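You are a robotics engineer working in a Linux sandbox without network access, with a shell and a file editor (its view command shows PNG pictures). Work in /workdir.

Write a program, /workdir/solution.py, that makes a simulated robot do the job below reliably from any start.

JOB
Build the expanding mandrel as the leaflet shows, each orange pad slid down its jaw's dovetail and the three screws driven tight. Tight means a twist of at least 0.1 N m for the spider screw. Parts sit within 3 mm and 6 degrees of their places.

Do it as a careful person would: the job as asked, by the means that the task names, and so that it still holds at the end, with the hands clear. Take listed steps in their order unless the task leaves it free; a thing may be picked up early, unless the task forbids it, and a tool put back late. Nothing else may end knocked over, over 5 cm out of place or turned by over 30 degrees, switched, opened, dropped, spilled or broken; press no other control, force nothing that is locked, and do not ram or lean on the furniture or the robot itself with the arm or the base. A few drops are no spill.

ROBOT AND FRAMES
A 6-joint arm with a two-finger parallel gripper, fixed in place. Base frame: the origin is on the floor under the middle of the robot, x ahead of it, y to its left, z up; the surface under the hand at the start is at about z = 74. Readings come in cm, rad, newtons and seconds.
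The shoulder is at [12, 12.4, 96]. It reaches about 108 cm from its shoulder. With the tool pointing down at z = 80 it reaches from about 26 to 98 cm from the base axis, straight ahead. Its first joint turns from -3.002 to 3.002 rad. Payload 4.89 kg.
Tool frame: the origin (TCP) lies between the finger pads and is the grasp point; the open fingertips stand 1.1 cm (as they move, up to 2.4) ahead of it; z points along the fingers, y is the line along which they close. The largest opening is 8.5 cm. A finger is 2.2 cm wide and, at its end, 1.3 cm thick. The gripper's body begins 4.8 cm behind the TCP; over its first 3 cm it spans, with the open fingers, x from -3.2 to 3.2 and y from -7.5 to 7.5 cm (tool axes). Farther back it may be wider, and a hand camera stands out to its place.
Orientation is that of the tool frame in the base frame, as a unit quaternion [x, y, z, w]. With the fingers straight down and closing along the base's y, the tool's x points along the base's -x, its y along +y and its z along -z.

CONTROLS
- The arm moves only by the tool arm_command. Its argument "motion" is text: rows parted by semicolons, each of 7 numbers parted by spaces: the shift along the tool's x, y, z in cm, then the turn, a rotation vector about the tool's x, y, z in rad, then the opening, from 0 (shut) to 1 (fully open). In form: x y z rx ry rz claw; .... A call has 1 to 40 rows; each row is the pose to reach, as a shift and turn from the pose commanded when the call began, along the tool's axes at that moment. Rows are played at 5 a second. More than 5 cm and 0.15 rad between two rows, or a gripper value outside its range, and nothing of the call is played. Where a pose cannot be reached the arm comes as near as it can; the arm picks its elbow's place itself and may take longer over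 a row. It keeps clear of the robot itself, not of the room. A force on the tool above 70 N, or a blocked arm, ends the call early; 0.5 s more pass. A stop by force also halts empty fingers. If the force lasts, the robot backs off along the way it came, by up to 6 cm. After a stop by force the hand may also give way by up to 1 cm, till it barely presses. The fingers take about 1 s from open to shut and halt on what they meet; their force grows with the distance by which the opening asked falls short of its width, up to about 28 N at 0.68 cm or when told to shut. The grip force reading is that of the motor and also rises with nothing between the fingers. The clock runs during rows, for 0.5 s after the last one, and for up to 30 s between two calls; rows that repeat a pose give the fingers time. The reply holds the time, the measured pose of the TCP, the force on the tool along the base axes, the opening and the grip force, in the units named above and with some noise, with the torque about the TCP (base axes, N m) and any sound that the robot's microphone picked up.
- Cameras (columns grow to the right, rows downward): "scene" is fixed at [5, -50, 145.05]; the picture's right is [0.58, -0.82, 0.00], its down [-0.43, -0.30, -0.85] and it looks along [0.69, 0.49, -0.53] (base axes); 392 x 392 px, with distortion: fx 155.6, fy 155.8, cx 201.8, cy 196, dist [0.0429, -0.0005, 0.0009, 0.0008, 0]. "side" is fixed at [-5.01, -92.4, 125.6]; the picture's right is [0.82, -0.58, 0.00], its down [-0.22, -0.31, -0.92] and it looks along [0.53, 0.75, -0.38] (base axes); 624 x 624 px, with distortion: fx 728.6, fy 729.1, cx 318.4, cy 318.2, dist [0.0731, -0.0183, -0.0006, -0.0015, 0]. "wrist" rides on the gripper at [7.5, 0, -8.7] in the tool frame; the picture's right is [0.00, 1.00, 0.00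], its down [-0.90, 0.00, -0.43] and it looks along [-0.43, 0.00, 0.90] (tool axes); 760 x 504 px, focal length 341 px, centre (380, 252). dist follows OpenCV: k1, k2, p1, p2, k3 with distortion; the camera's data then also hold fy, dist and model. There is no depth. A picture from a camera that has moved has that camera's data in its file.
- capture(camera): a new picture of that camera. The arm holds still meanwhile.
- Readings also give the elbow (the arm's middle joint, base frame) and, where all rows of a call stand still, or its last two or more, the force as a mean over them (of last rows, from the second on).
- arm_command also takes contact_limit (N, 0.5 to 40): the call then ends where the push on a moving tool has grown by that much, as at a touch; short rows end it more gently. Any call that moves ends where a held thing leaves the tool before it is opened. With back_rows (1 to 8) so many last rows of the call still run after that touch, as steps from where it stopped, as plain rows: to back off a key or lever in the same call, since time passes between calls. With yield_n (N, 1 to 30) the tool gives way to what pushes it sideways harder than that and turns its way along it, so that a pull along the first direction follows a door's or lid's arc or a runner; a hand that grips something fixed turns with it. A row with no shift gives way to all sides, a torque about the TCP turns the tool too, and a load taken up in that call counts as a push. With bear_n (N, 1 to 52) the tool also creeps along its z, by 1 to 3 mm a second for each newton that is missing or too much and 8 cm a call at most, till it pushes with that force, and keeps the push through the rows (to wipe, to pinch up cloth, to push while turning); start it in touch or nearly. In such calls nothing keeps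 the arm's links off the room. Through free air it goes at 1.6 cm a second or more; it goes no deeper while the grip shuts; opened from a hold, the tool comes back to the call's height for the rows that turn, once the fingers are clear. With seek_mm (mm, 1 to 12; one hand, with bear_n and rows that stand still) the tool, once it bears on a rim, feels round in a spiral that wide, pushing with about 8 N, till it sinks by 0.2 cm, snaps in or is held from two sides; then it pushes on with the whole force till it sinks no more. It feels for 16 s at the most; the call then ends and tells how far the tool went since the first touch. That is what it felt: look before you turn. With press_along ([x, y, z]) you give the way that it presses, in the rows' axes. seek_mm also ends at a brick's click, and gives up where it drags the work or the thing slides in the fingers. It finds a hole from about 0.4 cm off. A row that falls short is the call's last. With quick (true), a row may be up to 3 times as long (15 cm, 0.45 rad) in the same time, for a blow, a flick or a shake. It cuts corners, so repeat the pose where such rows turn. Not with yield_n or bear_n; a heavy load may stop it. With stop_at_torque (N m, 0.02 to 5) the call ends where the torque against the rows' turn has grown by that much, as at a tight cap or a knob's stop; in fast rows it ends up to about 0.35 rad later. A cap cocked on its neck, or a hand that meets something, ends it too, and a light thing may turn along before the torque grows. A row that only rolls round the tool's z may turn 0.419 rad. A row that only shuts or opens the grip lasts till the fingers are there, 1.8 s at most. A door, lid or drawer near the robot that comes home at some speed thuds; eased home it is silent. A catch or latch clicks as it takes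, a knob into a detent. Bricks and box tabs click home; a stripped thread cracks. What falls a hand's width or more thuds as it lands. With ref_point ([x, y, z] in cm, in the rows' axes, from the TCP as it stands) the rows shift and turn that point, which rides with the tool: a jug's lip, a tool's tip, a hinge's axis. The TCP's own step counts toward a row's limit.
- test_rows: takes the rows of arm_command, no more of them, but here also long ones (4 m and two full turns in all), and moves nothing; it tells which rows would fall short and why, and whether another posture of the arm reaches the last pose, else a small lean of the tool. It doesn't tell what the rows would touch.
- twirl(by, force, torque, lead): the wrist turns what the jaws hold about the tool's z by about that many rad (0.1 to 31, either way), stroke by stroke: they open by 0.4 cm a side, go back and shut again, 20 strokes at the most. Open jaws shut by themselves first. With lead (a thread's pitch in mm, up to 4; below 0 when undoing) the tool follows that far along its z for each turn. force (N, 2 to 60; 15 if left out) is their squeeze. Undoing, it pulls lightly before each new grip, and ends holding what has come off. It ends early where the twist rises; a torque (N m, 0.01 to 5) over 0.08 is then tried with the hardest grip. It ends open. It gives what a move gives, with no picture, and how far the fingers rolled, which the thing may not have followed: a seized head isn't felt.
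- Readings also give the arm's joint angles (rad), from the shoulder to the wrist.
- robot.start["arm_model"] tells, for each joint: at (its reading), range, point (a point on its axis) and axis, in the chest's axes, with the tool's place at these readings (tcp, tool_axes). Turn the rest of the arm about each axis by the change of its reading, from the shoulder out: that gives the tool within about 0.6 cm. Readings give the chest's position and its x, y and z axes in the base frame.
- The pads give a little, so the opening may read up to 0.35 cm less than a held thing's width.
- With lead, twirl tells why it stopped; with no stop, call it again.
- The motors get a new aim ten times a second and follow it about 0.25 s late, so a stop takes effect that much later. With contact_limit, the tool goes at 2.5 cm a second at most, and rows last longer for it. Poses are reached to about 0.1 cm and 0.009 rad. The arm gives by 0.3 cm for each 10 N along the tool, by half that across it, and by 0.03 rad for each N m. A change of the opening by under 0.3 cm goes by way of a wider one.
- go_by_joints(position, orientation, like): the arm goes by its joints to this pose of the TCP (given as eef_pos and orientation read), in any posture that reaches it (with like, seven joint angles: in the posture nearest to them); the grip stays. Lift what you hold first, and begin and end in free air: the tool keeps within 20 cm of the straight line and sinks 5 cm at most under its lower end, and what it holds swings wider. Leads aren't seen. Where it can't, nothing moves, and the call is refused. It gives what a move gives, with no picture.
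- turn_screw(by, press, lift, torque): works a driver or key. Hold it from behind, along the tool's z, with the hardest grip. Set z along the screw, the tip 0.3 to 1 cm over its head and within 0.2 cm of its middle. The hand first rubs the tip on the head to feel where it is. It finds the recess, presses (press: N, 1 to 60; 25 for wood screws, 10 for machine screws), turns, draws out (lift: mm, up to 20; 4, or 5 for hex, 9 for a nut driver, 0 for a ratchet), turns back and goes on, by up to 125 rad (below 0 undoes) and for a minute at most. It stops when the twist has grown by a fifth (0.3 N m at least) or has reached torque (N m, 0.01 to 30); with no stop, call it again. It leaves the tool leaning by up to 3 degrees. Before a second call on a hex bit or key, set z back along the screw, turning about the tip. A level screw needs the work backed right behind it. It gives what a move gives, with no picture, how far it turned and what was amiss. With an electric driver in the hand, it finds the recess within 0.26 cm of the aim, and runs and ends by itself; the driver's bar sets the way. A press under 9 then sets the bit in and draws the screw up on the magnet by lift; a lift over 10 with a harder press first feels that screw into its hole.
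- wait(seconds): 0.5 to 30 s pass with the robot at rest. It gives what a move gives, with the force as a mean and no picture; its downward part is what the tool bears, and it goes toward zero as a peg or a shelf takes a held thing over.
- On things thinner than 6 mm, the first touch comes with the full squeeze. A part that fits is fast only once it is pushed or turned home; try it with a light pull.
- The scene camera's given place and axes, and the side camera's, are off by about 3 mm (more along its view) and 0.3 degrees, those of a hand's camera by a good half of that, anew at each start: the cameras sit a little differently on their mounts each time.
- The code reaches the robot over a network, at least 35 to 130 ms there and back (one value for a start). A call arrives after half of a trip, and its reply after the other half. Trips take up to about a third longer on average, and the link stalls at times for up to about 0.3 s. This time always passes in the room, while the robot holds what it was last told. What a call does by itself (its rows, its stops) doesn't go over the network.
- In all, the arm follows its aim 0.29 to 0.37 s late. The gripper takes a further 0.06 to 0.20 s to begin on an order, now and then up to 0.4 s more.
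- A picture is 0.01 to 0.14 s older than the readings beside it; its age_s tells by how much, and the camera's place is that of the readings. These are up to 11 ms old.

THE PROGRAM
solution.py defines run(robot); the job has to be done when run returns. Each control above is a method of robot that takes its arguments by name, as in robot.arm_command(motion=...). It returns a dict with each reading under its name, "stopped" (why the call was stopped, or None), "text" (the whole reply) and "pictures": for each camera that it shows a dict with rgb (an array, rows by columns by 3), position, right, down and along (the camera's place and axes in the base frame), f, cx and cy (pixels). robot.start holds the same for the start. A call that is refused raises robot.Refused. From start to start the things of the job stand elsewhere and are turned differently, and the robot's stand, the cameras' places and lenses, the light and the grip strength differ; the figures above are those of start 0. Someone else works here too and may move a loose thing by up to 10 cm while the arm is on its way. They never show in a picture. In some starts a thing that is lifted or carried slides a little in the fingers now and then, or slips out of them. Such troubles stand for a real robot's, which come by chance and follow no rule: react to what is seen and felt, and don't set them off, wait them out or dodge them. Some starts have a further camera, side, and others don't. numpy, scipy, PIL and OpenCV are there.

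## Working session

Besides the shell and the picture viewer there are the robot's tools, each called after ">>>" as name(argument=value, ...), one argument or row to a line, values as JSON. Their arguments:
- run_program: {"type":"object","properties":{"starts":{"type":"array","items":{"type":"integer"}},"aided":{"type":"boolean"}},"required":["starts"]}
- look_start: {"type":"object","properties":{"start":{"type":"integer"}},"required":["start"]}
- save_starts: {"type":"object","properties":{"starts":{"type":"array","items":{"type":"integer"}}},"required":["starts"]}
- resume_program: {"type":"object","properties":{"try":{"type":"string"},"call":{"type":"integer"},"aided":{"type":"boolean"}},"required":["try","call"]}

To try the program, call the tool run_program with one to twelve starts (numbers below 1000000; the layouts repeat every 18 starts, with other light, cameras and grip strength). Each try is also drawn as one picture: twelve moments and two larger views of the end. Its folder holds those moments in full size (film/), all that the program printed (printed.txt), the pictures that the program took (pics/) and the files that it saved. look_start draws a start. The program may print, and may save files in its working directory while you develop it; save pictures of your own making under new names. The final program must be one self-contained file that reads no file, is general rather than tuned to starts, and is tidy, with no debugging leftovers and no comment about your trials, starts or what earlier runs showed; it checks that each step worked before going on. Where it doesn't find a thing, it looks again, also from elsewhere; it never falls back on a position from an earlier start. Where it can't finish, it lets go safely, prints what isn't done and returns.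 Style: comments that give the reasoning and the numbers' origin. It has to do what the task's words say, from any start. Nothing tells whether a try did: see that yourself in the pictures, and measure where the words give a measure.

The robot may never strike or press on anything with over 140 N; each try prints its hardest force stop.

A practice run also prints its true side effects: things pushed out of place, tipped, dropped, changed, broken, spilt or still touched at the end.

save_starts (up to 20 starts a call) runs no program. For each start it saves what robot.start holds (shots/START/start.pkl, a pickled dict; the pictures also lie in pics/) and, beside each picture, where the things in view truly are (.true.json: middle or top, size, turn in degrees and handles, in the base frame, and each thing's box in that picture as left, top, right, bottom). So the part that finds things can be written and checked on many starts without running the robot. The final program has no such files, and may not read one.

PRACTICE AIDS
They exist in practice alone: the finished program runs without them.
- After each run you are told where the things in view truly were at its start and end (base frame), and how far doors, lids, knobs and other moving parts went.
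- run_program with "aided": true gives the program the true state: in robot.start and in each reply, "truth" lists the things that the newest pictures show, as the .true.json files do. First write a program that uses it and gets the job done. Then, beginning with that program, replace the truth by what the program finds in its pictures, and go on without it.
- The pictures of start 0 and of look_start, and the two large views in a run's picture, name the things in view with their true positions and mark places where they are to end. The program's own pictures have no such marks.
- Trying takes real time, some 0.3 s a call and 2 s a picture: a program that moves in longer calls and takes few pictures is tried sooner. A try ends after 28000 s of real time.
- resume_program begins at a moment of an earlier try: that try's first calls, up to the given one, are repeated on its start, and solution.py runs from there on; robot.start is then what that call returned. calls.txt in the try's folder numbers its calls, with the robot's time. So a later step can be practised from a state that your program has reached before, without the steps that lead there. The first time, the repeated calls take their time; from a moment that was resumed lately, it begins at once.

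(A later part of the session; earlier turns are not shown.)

```bash
cd /workdir/src; cat 50_plan.py dev.py
```

```text
# ---------------------------------------------------------------------------------------------
# Planning paths and grasps
# ---------------------------------------------------------------------------------------------

# A way to pinch a thing, in its own frame. The fingers close along `axis` (None: any line across
# its z) on `spot`, which lies `bite` behind their tips; no tip may go lower than `floor` over
# what the thing stands on. Only an `exact` pinch leaves it known well enough to be fitted.
Pinch = namedtuple('Pinch', 'axis width spot bite floor exact')
PINCHES = {
    'spring': [Pinch(None, 2.4, (0, 0, 1.2), 0.4, 0.15, True)],
    # A jaw's exact pinch is shallow, or the gripper's outer links would land on the posts.
    'jaw': [Pinch(EY, 2.4, (-0.15, 0, 3.55), 0.6, 0.15, True),
            Pinch(EY, 2.4, (-0.2, 0, 2.4), 0.9, 0.15, False),
            Pinch(EX, 4.1, (0, 0, 2.6), 0.5, 0.15, False)],
    'pad': [Pinch(EY, 4.2, (-0.1, 0, 2.4), 0.8, 0.15, True),
            Pinch(EX, 2.0, (0, 0, 2.1), 0.8, 0.15, False)],
    'cone': [Pinch(None, 3.55, (0, 0, 3.2), 0.7, 2.45, True)],
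    'spider': [Pinch(None, 3.5, (0, 0, 1.35), 0.6, EYE + 0.15, True)],
    'screw': [Pinch(None, 1.08, (0, 0, 1.6), 0.35, 0.08, True)],
    'driver': [Pinch(EY, 4.15, (0, 0, 18.5), 1.4, 0, True)],  # on its black patches
}

# `held` is the thing in the tool's frame once the fingers have shut.
Grasp = namedtuple('Grasp', 'cost tool opening width held')
Plan = namedtuple('Plan', 'thing grasp places')


def grasps(thing, exact):
    """All ways to take hold of a thing, the plainest first: fingers down, square on, wide open."""
    found, axes, stand = [], thing.pose[:3, :3], apply(thing.pose, thing.shape.corners)[:, 2].min()
    for pinch in PINCHES[thing.kind]:
        if pinch.axis is None and abs(axes[2, 2]) > 0.9:
            lines = [(yaw, 0.0) for yaw in np.arange(24) * np.pi / 12]
        else:
            line = unit(np.cross(UP, axes[:, 2])) if pinch.axis is None else axes @ pinch.axis
            if abs(line[2]) > 0.3 or exact and not pinch.exact:
                continue
            # Fingers that close a little askew swing the thing square, which widens the choice.
            lines = list(product(np.arctan2(line[0], -line[1]) + np.array([0, np.pi]),
                                 (0.0,) if exact else (0.0, -0.25, 0.25)))
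        spot = apply(thing.pose, pinch.spot)
        for (yaw, skew), pitch in product(lines, np.arange(-9, 10) * 0.1):
            frame, reach = tool_axes(yaw + skew, pitch), tip_depth(pinch.width) - pinch.bite
            squared = pose(spot, turn(skew * UP)) @ shifted(thing.pose, -spot)
            for aside in (0.0, -0.55, 0.55) if thing.kind == 'screw' or abs(pitch) > 0.35 else (0.0,):
                tool = pose(spot - frame @ (aside, 0, reach), frame)
                lowest = apply(tool, (np.sign(-frame[2, 0]) * 1.1, 0, reach + pinch.bite))[2]
                tool = shifted(tool, max(0.0, stand + pinch.floor - lowest) * UP)
                x, _, z = apply(inverse(tool), spot)
                if abs(x) < 0.85 and z < reach + pinch.bite - 0.2:  # the spot is still on the pads
                    cost = 2 * abs(pitch) + 4 * abs(skew) + abs(aside) + 0.5 * (pinch.axis is EX)
                    held = thing.at(inverse(tool) @ squared)
                    found += [Grasp(cost + extra, tool, pinch.width + slack + 4 * abs(skew),
                                    pinch.width, held) for slack, extra in ((1.3, 0), (0.6, 0.7))]
    return sorted(found, key=lambda grasp: grasp.cost)


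class Room:
    """Tells how much room the hand, what it holds and the arm have among things and a floor."""

    def __init__(self, arm, things, floor=TABLE):
        self.arm, self.things, self.floor = arm, things, floor
        self.points = [apply(thing.pose, thing.shape.skeleton) for thing in things]
        self.low = np.array([points.min(0) for points in self.points]).reshape(-1, 3)
        self.high = np.array([points.max(0) for points in self.points]).reshape(-1, 3)

    def _near(self, points, reach):
        """Pairs of a thing's number and those of the points that come within reach of its box."""
        close = ((points.min(0) < self.high + reach) & (points.max(0) > self.low - reach)).all(1)
        for k in np.flatnonzero(close):
            near = ((points < self.high[k] + reach) & (points > self.low[k] - reach)).all(1)
            yield k, points[near]

    def _depth(self, k, points):
        thing = self.things[k]
        return thing.shape.clearance(apply(inverse(thing.pose), points)).min(initial=np.inf)

    def clearance(self, tool, opening, held=None, enough=1.5):
        """The least gap, up to `enough`; below zero if something is hit or out of reach."""
        posture = self.arm.posture(tool)
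        if posture is None:
            return -1.0
        links, girth = posture[1], 6.0  # the joints' housings have a radius of up to 5.5 cm
        least = min(enough, links[:, 2].min() - TABLE - girth,
                    *[self._depth(k, near) - girth for k, near in self._near(links, girth + enough)])
        bodies = [(tool, hand_shape(round(min(opening, FULLY_OPEN), 1)))]
        for frame, shape in bodies + ([(tool @ held.pose, held.shape)] if held else []):
            points = apply(frame, shape.skeleton)
            # The fingertips are meant to come down to the bench; nothing else is.
            tips = shape.skeleton[:, 2] > (0.4 if shape is bodies[0][1] else np.inf)
            least = min(least, (points[:, 2] + 0.5 * tips).min() - self.floor)
            for k, near in self._near(points, enough):
                if least < 0:
                    break
                local = apply(inverse(frame), self.points[k])
                local = local[((local > shape.corners.min(0) - least)
                               & (local < shape.corners.max(0) + least)).all(1)]
                least = min(least, self._depth(k, near), shape.clearance(local).min(initial=np.inf))
        return least

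    def way_down(self, tool, opening, least):
        """The hand's clearance on the last 6 cm straight down to a pose, given up under `least`."""
        room = 1.0
        for height in np.arange(0, 6.1, 1.0):
            room = min(room, self.clearance(shifted(tool, height * UP), opening, None, room))
            if room < least:
                break
        return room

    def hover(self, tool, opening, held=None):
        """The lowest pose straight over this one that has ample room, or else the roomiest."""
        best, most = tool, -1.0
        for height in np.arange(1.5, 20, 0.75):
            above = shifted(tool, height * UP)
            room = self.clearance(above, opening, held)
            if room > most + 0.1:
                best, most = above, room
            if most > 1.3 or self.arm.posture(above) is None:
                break
        return best

    def _is_free(self, corners, opening, held, margin):
        for start, goal in zip(corners, corners[1:]):
            poses = self.arm.sweep(start, goal, 1.5)
            postures = [self.arm.posture(frame) for frame in poses]
            if any(posture is None for posture in postures) or abs(
                    np.diff([posture[0] for posture in postures], axis=0)).max(initial=0) > 0.35:
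                return False
            if any(self.clearance(frame, opening, held, margin) < margin for frame in poses):
                return False
        return True

    def _raised(self, tool, height, inward, upright):
        """The pose at a travel height, drawn in toward the robot as far as the reach demands."""
        bearing, radius, z, yaw, pitch = self.arm.stance(tool)
        for closer in np.arange(inward, 50, 2.0):
            raised = self.arm.tool_at(bearing, max(radius - closer, 38), max(z, height), yaw,
                                      0 if upright else pitch)
            if self.arm.posture(raised) is not None:
                return raised
        return tool

    def route(self, start, goal, opening, held=None):
        """Corners of a free path, as low as may be so that a slip does no harm; None if none is."""
        ends = min(self.clearance(frame, opening, held) for frame in (start, goal))
        margin = np.clip(ends - 0.2, 0.1, 1.2)
        for inward, height in product((0, 12, 24), np.arange(TABLE + 6, TABLE + 46, 3.0)):
            corners = [start, self._raised(start, height, 0, False)]
            if inward:
                corners += [self._raised(frame, height, inward, True) for frame in (start, goal)]
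            corners += [self._raised(goal, height, 0, False), goal]
            if self._is_free(corners, opening, held, margin):
                return [b for a, b in zip(corners, corners[1:]) if abs(a - b).max() > 0.02] or [goal]
        return None


def plan_move(arm, things, thing, choices, exact):
    """The plainest grasp with which a thing can be taken to one place out of each choice.

    A place is a pose of the thing. The first plan with 0.45 cm of room round the fingers is
    taken; failing that, the roomiest with 0.12 cm, which is what pictures and arm are good to.
    """
    others = Room(arm, [other for other in things if other is not thing])
    itself, best, most = Room(arm, [thing]), None, 0.12
    for grasp in grasps(thing, exact):
        if most > 0.45 or best and grasp.cost > best.grasp.cost + 1.5:
            break
        room = others.way_down(grasp.tool, grasp.opening, most)
        if room > most and itself.way_down(grasp.tool, grasp.opening, 0.1) >= 0.1:
            places = [best_place(others, grasp, places) for places in choices]
            if all(place is not None for place in places):
                best, most = Plan(thing, grasp, places), room + 0.05
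    return best


def best_place(room, grasp, places):
    """Of the places with room for the hand, that with least tilt, stretch and roll of the wrist."""
    options, roll = [], room.arm.posture(grasp.tool)[0][5]
    for place in places:
        tool = place @ inverse(grasp.held.pose)
        posture = room.arm.posture(tool) if abs(tool[2, 1]) < 0.02 else None
        if posture is not None:
            bend, new_roll = posture[0][[2, 5]]
            options.append((6 * tool[2, 2] - 3 * min(bend, 0.6) + abs(new_roll - roll) / 3
                            + 5 * max(abs(new_roll) - 2.7, 0), place, tool))
    options.sort(key=lambda option: option[0])
    return next((place for _, place, tool in options[:12]
                 if room.way_down(tool, release_gap(grasp), 0.03) >= 0.03), None)


def release_gap(grasp):
    """Enough to let go; the fingers then still pass between a jaw and the posts."""
    return grasp.width + 0.45




# ======================= DEV HOOKS (not in the final program) =======================
import pickle as _pk, time as _tm, traceback as _tb
np.set_printoptions(suppress=True, precision=2, linewidth=200)
_LOG = open('log.txt', 'w'); _S = {'n': 0, 'depth': 0, 'job': None, 'truth': None}
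def _log(*a):
    j = _S['job']; print('%5.0f' % (j.arm.reply['t'] if j else 0), ' ' * _S['depth'], *a, file=_LOG, flush=True)
def _yaw(p): return np.degrees(np.arctan2(p[1, 0], p[0, 0]))
def _fmt(x):
    if isinstance(x, Thing): return '<%s %s y%.1f r%d s%.0f>' % (x.kind, x.pose[:3, 3], _yaw(x.pose), x.rest, x.sight)
    if isinstance(x, Plan): return 'Plan(%s cost%.1f open%.1f pitch%.1f)' % (x.thing.kind, x.grasp.cost, x.grasp.opening, tool_angles(x.grasp.tool)[1])
    if isinstance(x, np.ndarray) and x.shape == (4, 4): return '%s' % x[:3, 3]
    if isinstance(x, View): return 'pic%d' % x.n
    if isinstance(x, (bool, np.bool_, str, float, int, type(None))): return '%.2f' % x if isinstance(x, float) else str(x)
    return '.'
def _wrap(cls, name, before=True):
    f = getattr(cls, name)
    def g(self, *a, **k):
        if before: _log('>', name, *map(_fmt, a))
        _S['depth'] += 1
        try: r = f(self, *a, **k)
        finally: _S['depth'] -= 1
        _log('<', name, *([] if before else map(_fmt, a)), '=', _fmt(r)); return r
    setattr(cls, name, g)
for _n in ('try_part', 'search_bench', 'plan_detour', 'set_down', 'recover', 'drive'): _wrap(Job, _n)
for _n in ('examine', 'take', 'is_in_place', 'insert', 'confirm', 'measure_driver'): _wrap(Job, _n, False)
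def _state(w): return {'fixed': [(k, t.pose.copy()) for k, t in w.fixed.items()], 'fitted': [(t.kind, t.pose.copy()) for t in w.fitted],
                       'loose': [(t.kind, t.pose.copy(), t.rest, t.sight) for t in w.loose], 'bare': np.packbits(w.bare)}
def _picture(self):
    r = self.robot.capture(camera='wrist'); p = r['pictures']['wrist']; _S['n'] += 1; _S['truth'] = r.get('truth')
    _pk.dump({'picture': dict(p, rgb=cv2.imencode('.png', p['rgb'])[1]), 'truth': r.get('truth'), 'gap': self.arm.gap, 'tool': self.arm.tool, 'error': self.mount_error, 'world': _state(self.world),
              'held': self.held and (self.held.held.kind, self.held.held.pose)}, open('p%03d.pkl' % _S['n'], 'wb'))
    v = View(p, self.free_pixels(self.arm.gap), self.mount_error); v.n = _S['n']; _log('pic', v.n, self.arm.tool[:3, 3], np.array(tool_angles(self.arm.tool))); return v
Job.picture = _picture
_play = Arm.play
def _p(self, poses, **o):
    r = _play(self, poses, **o); rep = self.reply
    extra = [l for l in rep['text'].split('\n') if 'reach' in l or 'sound' in l or 'heard' in l]
    if not r or extra: _log('stop', self.tool[:3, 3], 'goal', poses[-1][:3, 3], rep['contact_force'], 'gap', self.gap, (rep['stopped'] or '')[:(22 if "row's line" in (rep['stopped'] or '') else 150)], extra or '')
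    return r
Arm.play = _p
_drive = Arm.drive
def _d(self, *a):
    r = _drive(self, *a); _log('drove', self.tool[:3, 3], self.reply['contact_force'], self.reply['ft_torque'], self.reply['stopped'], [l for l in self.reply['text'].split('\n') if 'sound' in l or 'heard' in l]); return r
Arm.drive = _d
_see = World.see
def _s(self, view):
    old = {id(t): _fmt(t) for t in self.loose}; t0 = _tm.process_time(); _see(self, view); new = {id(t): _fmt(t) for t in self.loose}
    _log('see %.1fs' % (_tm.process_time() - t0), *['+' + s for k, s in new.items() if k not in old], *['-' + s for k, s in old.items() if k not in new])
World.see = _s
_fit = fit
def fit(view, thing, *a, **k):
    import sys
    p = thing.pose; r = _fit(view, thing, *a, **k); who = sys._getframe(1).f_code.co_name
    if who not in ('search', '<listcomp>'): _log('fit', who, _fmt(thing), 'moved', thing.pose[:3, 3] - p[:3, 3], '%.1fdeg' % np.degrees(angle_between(p, thing.pose)), 'sup %.2f' % r)
    return r
_pm = plan_move
def plan_move(arm, things, thing, choices, exact):
    t0 = _tm.process_time(); r = _pm(arm, things, thing, choices, exact); _log('plan', _fmt(thing), _fmt(r), '%.1fs' % (_tm.process_time() - t0)); return r
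_init = Job.__init__
def _i(self, robot): _init(self, robot); _S['job'] = self
Job.__init__ = _i
_run = run
def run(robot):
    try: _run(robot)
    except Exception: _log(_tb.format_exc()); print(_tb.format_exc()[-600:])
    j = _S['job']; _log('end cpu %.0f' % _tm.process_time(), j.mount_error * (1, 1, 1, 1e3, 1e3, 1e3), *map(_fmt, j.world.things())); _LOG.close()
```

```bash
cd /workdir/src; cat 60_job.py; cat ../tmp/t1.py
```

```text
# ---------------------------------------------------------------------------------------------
# The job
# ---------------------------------------------------------------------------------------------

# For each kind: how far over its seat it first meets anything, and how far over its seat it may
# be let go. Spring and cone slide down the spindle by themselves once they are well onto it.
SPRING_DROP = 0.8  # lower than this, the gripper's palm would meet the spindle
SEATING = {'spring': (SPINDLE - PLATE - SPRING_DROP, 3.0), 'jaw': (RIM - PLATE, 0.25), 'pad': (3.4, 0.25),
           'cone': (6.3, 3.0), 'spider': (SPINDLE - POST, 0.3), 'screw': (0.8, 0.5),
           'driver': (HOLDER - 0.5, 0.6)}
# Shifts in a part's own x and y by which it feels for an opening; the fits have 0.1 cm of play.
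NUDGES = ((0, 0), (0.12, 0), (-0.12, 0), (0, 0.1), (0, -0.1), (0.24, 0), (-0.24, 0), (0, 0.2), (0, -0.2))
PUSH = 8.0  # overcomes the friction of a sliding fit; from 10 N on a part tips in the fingers
PAD_OFFSET = 2.55  # from a jaw's middle to its pad's, with the groove clear of the rail's top
SCREW_SET, BIT_HOME = POST - 0.18, POST + EYE + 0.02  # a started screw's tip; the bit in a tight one
TALLEST_PART = 4.3


def spins(frame, count):
    return [frame @ level(0, 0, 0, 2 * np.pi * k / count) for k in range(count)]


class Job:
    def __init__(self, robot):
        self.robot, self.arm, self.world = robot, Arm(robot), World()
        self.lens = robot.start['pictures']['wrist']
        self.mount = inverse(self.arm.tool) @ camera_pose(self.lens)
        self.mount_error = np.zeros(6)
        self.held = None  # the Grasp of what is in the hand
        self.tight = []

    # ---- Moving and looking -----------------------------------------------------------------

    def airspace(self):
        """Paths stay over the height of a part, as one may have been moved out of sight."""
        return Room(self.arm, self.world.things(), TABLE + TALLEST_PART)

    def go(self, goal):
        """Travel to a pose. False, with no move, if there is no free path."""
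        corners = self.airspace().route(self.arm.aim, goal, self.arm.gap, self.held and self.held.held)
        if corners is not None:
            self.arm.travel(corners)
        return corners is not None

    def hover(self, tool):
        return self.airspace().hover(tool, self.arm.gap, self.held and self.held.held)

    def withdraw(self):
        """Straight up, till the hand is clear of everything."""
        if self.airspace().clearance(self.arm.aim, self.arm.gap, self.held and self.held.held) < 1:
            if not self.arm.rise(self.hover(self.arm.aim)[2, 3] - self.arm.aim[2, 3]):
                raise Stopped(self.arm.reply['stopped'] or 'out of reach')

    def free_pixels(self, gap):
        hand = Thing('hand', pose(), shape=hand_shape(round(min(gap, FULLY_OPEN), 1)))
        return Camera(self.lens, self.mount).unhidden(hand)

    def picture(self):
        picture = self.robot.capture(camera='wrist')['pictures']['wrist']
        return View(picture, self.free_pixels(self.arm.gap), self.mount_error)

    def look(self, points, reach, shun, but=()):
        """A picture of the points from about `reach` cm, and from another side than those shunned.

        The side that it takes is added to `shun`.
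        """
        self.withdraw()
        room, things, free = self.airspace(), self.world.things(but), self.free_pixels(FULLY_OPEN)
        facing, options = tool_angles(self.arm.aim)[0], []
        for veer, pitch, farther in product(np.arange(-5, 7) * np.pi / 6, (0, 0.35, 0.7), (1, 1.3, 1.7)):
            camera = pose(axes=tool_axes(facing + veer, pitch)) @ self.mount
            ray = camera[:3, :3] @ unit(np.array([0, -0.12, 1]))  # a little over the fingers
            camera[:3, 3] = points.mean(0) - farther * reach * ray
            tool = camera @ inverse(self.mount)
            if self.arm.posture(tool) is not None:
                seen = Camera(self.lens, camera, free).shows(points)
                seen[seen] = ~hidden(things, camera[:3, 3], points[seen])
                cost = 0.15 * abs(veer) + pitch + 1.5 * farther - 4 * seen.mean()
                cost += 2 * sum(abs(wrap(facing + veer - yaw)) < 1.3 for yaw in shun)
                options.append((cost, tool))
        for _, tool in sorted(options, key=lambda option: option[0]):
            if min(room.clearance(tool, gap) for gap in (0, self.arm.gap, FULLY_OPEN)) > 1.2 \
                    and self.go(tool):
                if self.arm.opening < FULLY_OPEN:
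                    self.arm.grip(FULLY_OPEN)
                shun.append(tool_angles(tool)[0])
                return self.picture()
        return None

    def look_at(self, thing, shun, farther=1.0):
        points = apply(thing.pose, thing.shape.skeleton)
        upper = points[points[:, 2] > thing.middle[2] - 0.5]
        reach = farther * max(21, 2.8 * thing.shape.radius)  # 21 cm: 16 px to the cm
        return self.look(upper[::len(upper) // 60 + 1], reach, shun, [thing])

    # ---- Finding things ---------------------------------------------------------------------

    def scan(self, radius):
        """Pictures from high up, to both sides as far as the bench goes."""
        height, views = TABLE + 44, []  # well over the driver and the leaflet
        start, out, _, yaw, _ = self.arm.stance(self.arm.aim)
        self.arm.travel([self.arm.tool_at(start, out, height, yaw, 0)])
        for side in (1, -1):
            for bearing in start + side * 0.45 * np.arange(side < 0, 8):
                line = [self.arm.tool_at(bearing, r, TABLE, 0, 0)[:3, 3] for r in range(40, 90, 5)]
                if bearing != start and self.world.inset_at(np.array(line)).max() < 3:
                    break
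                for pitch in (-0.1, 0.35)[::1 - len(views) % 4]:
                    self.arm.travel([self.arm.tool_at(bearing, radius, height, bearing + np.pi, pitch)])
                    views.append(self.picture())
                    self.world.map_bench(views[-1])
        return views

    def find_fixtures(self):
        """Find base, driver and leaflet, and calibrate the camera on the base."""
        world, views = self.world, []
        for radius in (55, 66):
            views += self.scan(radius)
            if world.add_base(views) and world.add_holder(views):
                break
        else:
            raise Failure('the base or the driver is not to be seen')
        world.add_leaflet(views)
        # From opposite sides an error of the mount shifts the base opposite ways.
        base, shun = world.fixed['base'], []
        close = [self.look_at(base, shun, farther) for farther in (1.1, 0.85, 1.1, 0.85)]
        close = [view for view in close if view is not None]
        self.mount_error = calibrate(views + close, base, [world.fixed['driver']])
        for view in close:
            world.see(view)

    def search_bench(self, kinds, focus):
        """Look at the stretches not yet seen well, nearest the focus first, till none is missing."""
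        world = self.world
        within = np.linalg.norm(CELLS[..., :2] - self.arm.shoulder[:2], axis=2) < 108
        nearness = np.exp(-np.linalg.norm(CELLS[..., :2] - focus[:2], axis=2) / 25)
        for sight in (7.5, 11):  # px to the cm; a screw's head is 1.1 cm wide
            shun = []
            for _ in range(25):
                if not set(kinds) & set(world.missing()):
                    return
                unseen = within & (world.inset > 1) & (world.sight < sight) & (world.room_left() > 0.8)
                worth = cv2.GaussianBlur(np.float32(opened(unseen, 2)), (0, 0), 7) * nearness * unseen
                if worth.max() < 1e-3:
                    break
                spot = CELLS.reshape(-1, 3)[worth.argmax()]
                away = np.linalg.norm(CELLS - spot, axis=2)
                points = CELLS[unseen & (away < 140 / sight)] + UP
                view = self.look(points[::len(points) // 150 + 1], 0.72 * self.lens['f'] / sight, shun)
                world.sight[away < 3], shun = np.maximum(world.sight[away < 3], sight), []
                if view is not None:
                    world.see(view)

    def examine(self, thing):
        """Measure a loose thing from close by. False if it isn't there."""
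        shun = []
        for farther in (1.0, 1.2, 1.0):
            view, thing.sight = self.look_at(thing, shun, farther), 0.0
            if view is not None:
                self.world.see(view)
            if thing not in self.world.loose or thing.sight > 0:
                break
        else:
            self.world.loose.remove(thing)
        if thing not in self.world.loose:
            self.world.doubt(thing.middle, 15)  # a thing may be moved by 10 cm
        return thing in self.world.loose

    def choose(self, kind):
        """The most promising loose part of a kind, after a search if none is known."""
        world, focus = self.world, self.arm.aim[:3, 3]
        for _ in range(2):
            if not any(thing.kind == kind for thing in world.loose):
                self.search_bench([kind], focus)
            known = [thing for thing in world.loose if thing.kind == kind]
            if known:
                return min(known, key=lambda thing: (thing.tries, -thing.sight))
            world.doubt(focus, 200)
        raise Failure(f'a {kind} is not to be found')

    # ---- Taking and putting -----------------------------------------------------------------

    def is_in_place(self, thing):
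        """A last look from over the thing: someone may have moved it meanwhile."""
        view, now = self.picture(), thing.at(thing.pose)
        evidence = self.world.evidence(view, thing.kind, self.world.unexplained(view, [thing]))
        support = fit(view, now, 0.5, self.world.things([thing]))
        return agreement(view, thing, evidence)[1] < 0.3 and (
            support < 0.5 or distance(now.pose, thing.pose) < 0.25)

    def take(self, plan):
        """Grip a thing. False, with the hand empty and clear, if that fails."""
        arm, grasp = self.arm, plan.grasp
        arm.grip(grasp.opening)
        if not self.go(self.hover(grasp.tool)) or not self.is_in_place(plan.thing):
            return False
        arm.come_down(grasp.tool, 0.1)
        # The fingers centre the thing between them; along them it stays where it was.
        short = (inverse(arm.tool) @ grasp.tool)[:3, 3] * (1, 0, 1)
        if np.linalg.norm(short) > 0.3 or abs(arm.grip(0) - grasp.width) > 0.35:
            arm.grip(grasp.opening)
            self.withdraw()
            return False
        self.held = grasp._replace(width=arm.gap, held=grasp.held.at(shifted(grasp.held.pose, short)))
        self.world.remove(plan.thing)
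        return True

    def carry(self, place):
        """Bring what is held over a place, and return the tool's pose for that place."""
        goal = place @ inverse(self.held.held.pose)
        self.withdraw()
        arrived = self.go(self.hover(goal))
        if self.arm.gap < self.held.width - 0.4:
            raise Stopped('the fingers are empty')
        return goal if arrived else None

    def release(self, place):
        """Let go of what is held, now at that place, and lift the hand clear of it."""
        thing = self.held.held.at(place)
        self.arm.rise(0.05)  # takes the push off
        self.arm.grip(release_gap(self.held))
        self.held, thing.rest = None, 0
        self.world.add(thing)
        self.withdraw()
        return thing

    def insert(self, place):
        """Lower what is held into its place by feel. True if it has gone home."""
        arm, (entry, slack) = self.arm, SEATING[self.held.held.kind]
        goal = self.carry(place)
        if goal is None:
            return False
        arm.come_down(shifted(goal, (entry + 0.3) * UP))
        for nudge in NUDGES:
            aim = shifted(goal, place[:3, :2] @ nudge)
            if any(nudge):
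                arm.rise(0.3)
                arm.slide(shifted(aim, (arm.aim[2, 3] - aim[2, 3]) * UP), 0.15, TOUCH)
            entered = arm.slide(shifted(aim, max(entry - 1.2, -0.4) * UP), 0.1, TOUCH)
            if entered and entry > 1:
                arm.slide(shifted(aim, -0.4 * UP), 0.15, PUSH)
            if arm.gap < self.held.width - 0.4:
                raise Stopped('the fingers are empty')
            if arm.tool[2, 3] - goal[2, 3] < slack:
                return True
        return False

    def spots(self, kind, near):
        """Upright poses at a few free spots on the bench that the arm reaches with ease."""
        world = self.world
        radius = np.linalg.norm(CELLS[..., :2] - self.arm.shoulder[:2], axis=2)
        room = np.minimum(world.room_left(), world.inset) - SHAPES[kind].radius
        cost = np.linalg.norm(CELLS - near, axis=2) + 10 * np.maximum(6 - room, 0)
        cost[~world.bare | (room < 1.5) | (radius < 45) | (radius > 80)] = np.inf
        places = []
        while len(places) < 36 and np.isfinite(cost.min()):
            spot = CELLS.reshape(-1, 3)[cost.argmin()]
            cost[np.linalg.norm(CELLS - spot, axis=2) < 10] = np.inf
            places += spins(pose(spot), 12)
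        return places

    def set_down(self, place=None):
        """Stand what is held on the bench, at the given place or a free one."""
        grasp = self.held._replace(tool=self.arm.aim)
        if place is None:
            place = best_place(Room(self.arm, self.world.things()), grasp,
                               self.spots(grasp.held.kind, self.arm.aim[:3, 3]))
        goal = None if place is None else self.carry(place)
        if goal is None:
            raise Failure(f'there is nowhere to put the {grasp.held.kind} down')
        if self.arm.slide(shifted(goal, 1.5 * UP), 0.3, TOUCH):
            self.arm.slide(shifted(goal, -0.6 * UP), 0.1, TOUCH)
        return self.release(place)

    # ---- The leaflet's steps ----------------------------------------------------------------

    def places(self, kind):
        """The poses that are still open to a part of this kind."""
        base = self.world.fixed['base'].pose
        places = {
            'spring': spins(base @ level(0, 0, PLATE + SPRING_DROP), 12),
            'jaw': [frame @ level(JAW_RADIUS, 0, PLATE) for frame in spins(base @ level(0, 0, 0, np.pi / 6), 6)],
            'pad': [jaw.pose @ level(PAD_OFFSET, 0, LEDGE) for jaw in self.world.fitted if jaw.kind == 'jaw'],
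            'cone': spins(base @ level(0, 0, SPINDLE - SEATING['cone'][0]), 12),
            'spider': spins(base @ level(0, 0, POST), 3),
            'screw': [place for frame in spins(base, 3)
                      for place in spins(frame @ level(POST_RADIUS, 0, SCREW_SET), 24)],
        }[kind]
        return [place for place in places if not any(
            thing.kind == kind and distance(thing.pose, place) < 2 for thing in self.world.fitted)]

    def plan_detour(self, thing):
        """For a part that can't go straight to its place: stand it, or what is in its way, elsewhere."""
        arm, things = self.arm, self.world.things()

        def aside(part, among):
            return plan_move(arm, among, part, [self.spots(part.kind, part.middle)], False)

        plan = aside(thing, things)
        for other in sorted(self.world.loose, key=lambda other: distance(other.pose, thing.pose))[1:4]:
            if plan is None and other.kind in PARTS and aside(thing, self.world.things([other])):
                plan = aside(other, things) if self.examine(other) else None
        return plan

    def confirm(self, thing):
        """Check in a picture that a part sits within the task's 3 mm and 6 degrees of its place."""
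        shun, others = [], self.world.things([thing])
        for _ in range(3):
            view, seen = self.look_at(thing, shun), thing.at(thing.pose)
            if view is not None and fit(view, seen, 0.5, others) > 0.45:
                sits = distance(seen.pose, thing.pose) < 0.3 and (
                    not thing.shape.spin or angle_between(seen.pose, thing.pose) < np.radians(6))
                if sits:
                    thing.pose = seen.pose
                    return True
        return False

    def try_part(self, kind):
        """One try at fitting a part of this kind. True if one more is then in its place."""
        world, thing = self.world, self.choose(kind)
        thing.tries += 1
        if not self.examine(thing):
            return False
        # A screw can be righted on its way; any other part is first stood up and measured again.
        plan = None if thing.rest and kind != 'screw' else plan_move(
            self.arm, world.things(), thing, [self.places(kind)], True)
        if plan is None:
            if thing.tries > 1:  # the others have had their turn, and may have left more room
                plan = self.plan_detour(thing)
                if plan is not None and self.take(plan):
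                    self.set_down(plan.places[0])
            return False
        if not self.take(plan):
            return False
        if not self.insert(plan.places[0]):
            self.set_down()  # it may have slid in the fingers; a new grip puts that right
            return False
        thing = self.release(shifted(plan.places[0], -SPRING_DROP * (kind == 'spring') * UP))
        world.loose.remove(thing)
        world.fitted.append(thing)
        if self.confirm(thing):
            return True
        world.fitted.remove(thing)
        world.doubt(thing.middle, 25)
        return False

    def recover(self):
        """After a move has ended early: note a lost part, and get clear."""
        if self.held and self.arm.grip(0) < self.held.width - 0.4:
            self.held = None
            self.world.doubt(self.arm.tool[:3, 3], 30)
        self.withdraw()
        if self.held:
            self.set_down()

    def fit_parts(self):
        for kind, count in PARTS.items():
            for _ in range(8 + 3 * count):
                if sum(thing.kind == kind for thing in self.world.fitted) == count:
                    break
                try:
                    self.try_part(kind)
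                except Stopped:
                    self.recover()
            else:
                raise Failure(f'a {kind} would not go into its place')

    def measure_driver(self):
        """The driver's bit is in the middle of the block; its body may lean and be turned a little."""
        holder, driver, shun = self.world.fixed['holder'], self.world.fixed['driver'], []
        for _ in range(2):
            view = self.look_at(holder, shun, 1.4)
            if view is not None:
                fit(view, holder, 0.6, self.world.things([holder]))
        body = driver.at(shifted(holder.pose, 0.5 * UP))
        view = self.look(apply(body.pose, circle(2, BIT_TO_TOP)), 21, [], [driver])
        if view is None or fit(view, body, 0.8) < 0.4:
            raise Failure('the driver is not in its block')
        driver.pose = pose(holder.pose[:3, 3] + 0.5 * UP, body.pose[:3, :3])
        return driver

    def driver_in_hand(self, start):
        """The driver's pose in the tool frame, by the edges of its body."""
        driver = self.held.held.at(self.arm.tool @ start)
        x, y, z = self.arm.tool[:3, :3].T
        freedom = np.column_stack([np.r_[x, 0, 0, 0], np.r_[y, 0, 0, 0], np.r_[z, 0, 0, 0],
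                                   np.r_[0, 0, 0, y]])
        fit(self.picture(), driver, 0.8, freedom=freedom)
        return inverse(self.arm.tool) @ driver.pose

    def drive(self, place, bit_z):
        """Run one screw home. The driver starts when it is pushed on with more than 6 N."""
        arm, goal = self.arm, place @ inverse(self.held.held.pose)
        for nudge in NUDGES[::2]:
            aim = shifted(goal, place[:3, :2] @ nudge)
            arm.come_down(shifted(aim, 1.5 * UP))
            arm.slide(aim, 0.1, TOUCH)
            for _ in range(3):
                twisted = arm.drive(apply(arm.tool @ self.held.held.pose, np.zeros(3)), 14, 0.2)
                if twisted and arm.tool[2, 3] - goal[2, 3] < 0.3:
                    return True
            arm.rise(goal[2, 3] + 3 - arm.aim[2, 3])
        return False

    def drive_screws(self):
        world = self.world
        screws = [frame @ level(POST_RADIUS, 0, BIT_HOME) for frame in spins(world.fixed['base'].pose, 3)]
        for _ in range(3):
            driver = self.measure_driver()
            drawn = [shifted(driver.pose, 3 * UP)]  # with the 6 cm of any way down: out of the block
            plan = plan_move(self.arm, world.things(), driver,
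                             [spins(screw, 12) for screw in screws] + [drawn], True)
            if plan is not None and self.take(plan):
                break
        else:
            raise Failure('the driver could not be taken')
        first = last = self.driver_in_hand(self.held.held.pose)
        for place in plan.places[:3] + [driver.pose]:
            self.carry(place)
            now = self.driver_in_hand(last)
            print('driver moved', (now @ inverse(first) @ self.held.held.pose - self.held.held.pose)[:3, 3])
            if place is driver.pose:
                if not self.insert(place):
                    raise Failure('the driver would not go back into its block')
                self.release(place)
            elif self.drive(place, 0):
                self.tight.append(place)

    def finish(self):
        """Put down what is still held, and leave the hand open high over the work."""
        if self.held:
            self.set_down()
        self.withdraw()
        bearing, radius, _, yaw, _ = self.arm.stance(self.arm.aim)
        if self.go(self.arm.tool_at(bearing, min(radius, 55), TABLE + 34, yaw, 0)):
            self.arm.grip(FULLY_OPEN)


def run(robot):
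    job = Job(robot)
    try:
        job.find_fixtures()
        job.search_bench(PARTS, job.world.fixed['base'].middle)
        job.fit_parts()
        job.drive_screws()
    except (Failure, Stopped, robot.Refused) as trouble:
        print('Stopped:', trouble)
    job.finish()
    fitted = [thing.kind for thing in job.world.fitted]
    left = [f'{count - fitted.count(kind)} {kind}(s) not fitted' for kind, count in PARTS.items()
            if fitted.count(kind) < count]
    if len(job.tight) < 3:
        left.append(f'{3 - len(job.tight)} screw(s) not tight')
    print('Not done: ' + ', '.join(left) if left else 'The mandrel is built and its screws are tight.')
import sys,time,glob; sys.path.insert(0,'/workdir/tmp')
from u import L,sheet,pic
import pickle
src=''.join(open(f).read() for f in sorted(glob.glob('/workdir/src/[0-8]*.py'))); t0=time.time(); exec(compile(src,'sol','exec'))
np.set_printoptions(suppress=True,precision=3,linewidth=200)
H0=np.array([-.048,.157,.33,.0035,-.001,.0015])
MOUNT=pose((7.5,0,-8.75),np.column_stack([(0,1,0),(-.9028,0,-.4301),(-.4301,0,.9028)]))
_F={}
def mkview(p,err=np.zeros(6),gap=8.5):
    if gap not in _F: _F[gap]=Camera(p,MOUNT).unhidden(Thing('hand',pose(),shape=hand_shape(gap)))
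    return View(p,_F[gap],err)
def draw(v,things,X=None,half=None,size=400,others=(),mask=False):
    rgb=v.rgb.copy()
    if mask: rgb[~v.free]=rgb[~v.free]*.7+(0,0,70)
    if X is None: s=1; o=np.zeros(2); im=np.ascontiguousarray(rgb.clip(0,255).astype('u1'))
    else:
        u=v.project(np.array(X,float)); half*=v.scale(np.array(X,float)); s=size/(2*half); o=u-half
        im=cv2.warpAffine(rgb,np.array([[s,0,(.5-o[0])*s-.5],[0,s,(.5-o[1])*s-.5]]),(size,size),flags=cv2.INTER_CUBIC).clip(0,255).astype('u1')
    for t in things:
        P,n,sure=seen_edges(v,t,others)
        for q,k in zip((v.project(P)-o)*s-.5,sure): cv2.circle(im,(int(q[0]*16),int(q[1]*16)),18 if s>1 else 9,(0,255,0) if k else (255,0,255),-1,cv2.LINE_AA,4)
        if X is None and len(P) and t.kind in ('screw','strip','cone'): cv2.putText(im,t.kind+str(t.rest),tuple(int(a) for a in v.project(t.middle)+8),0,.4,(255,255,0))
    return im
def yawof(t): return np.degrees(np.arctan2(t.pose[1,0],t.pose[0,0]))
def kindof(n): return [k for k in ('screw','jaw','pad','spider','cone','spring') if k in n][0]
def compare(w,T):
    out=[]; used=[]; E=[]
    for t in T:
        k=kindof(t['name']); c=np.array(t['centre'][:2]); C=[x for x in w.loose if x.kind==k]
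        m=min(C,key=lambda x:np.linalg.norm(x.pose[:2,3]-c),default=None); d=np.linalg.norm(m.pose[:2,3]-c) if m else 99
        if d>2.5: out.append(f'MISS {k} {c}'); continue
        used.append(m)
        dy=abs(np.degrees(wrap(np.radians(yawof(m)-t['yaw'])))) if k in('jaw','pad') else 0
        if k!='spider': E.append((d,dy))
        if k!='spider' and (d>.35 or dy>5) or (m.rest>0)!=(t['tilt']>20): out.append(f'BAD {k} {c} d{d:.2f} y{dy:.0f} rest{m.rest} tilt{t["tilt"]}')
    out+=[f'extra {x.kind} {x.pose[:2,3].round(1)} r{x.rest} s{x.sight:.0f}' for x in w.loose if x not in used and x.kind!='strip']
    return np.median(E,0).round(2),out
def P(run,n,err=None):
    d=pickle.load(open(glob.glob(f'/workdir/runs/{run}*/p{n:03d}.pkl')[0],'rb')); p=d['picture']; p['rgb']=cv2.imdecode(p['rgb'],1)
    v=mkview(p,d['error'] if err is None else err,round(min(d['gap'],8.5),1)); v.d=d; return v
def Wd(v):
    s=v.d['world']; w=World(); w.fixed={k:Thing(k,p) for k,p in s['fixed']}; w.fitted=[Thing(k,p) for k,p in s['fitted']]
    for k,p,r,si in s['loose']: t=Thing(k,p,r); t.sight=si; w.loose.append(t)
    w.bare=np.unpackbits(s['bare'])[:261*261].reshape(261,261)>0; w.map_bench(v); return w
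```

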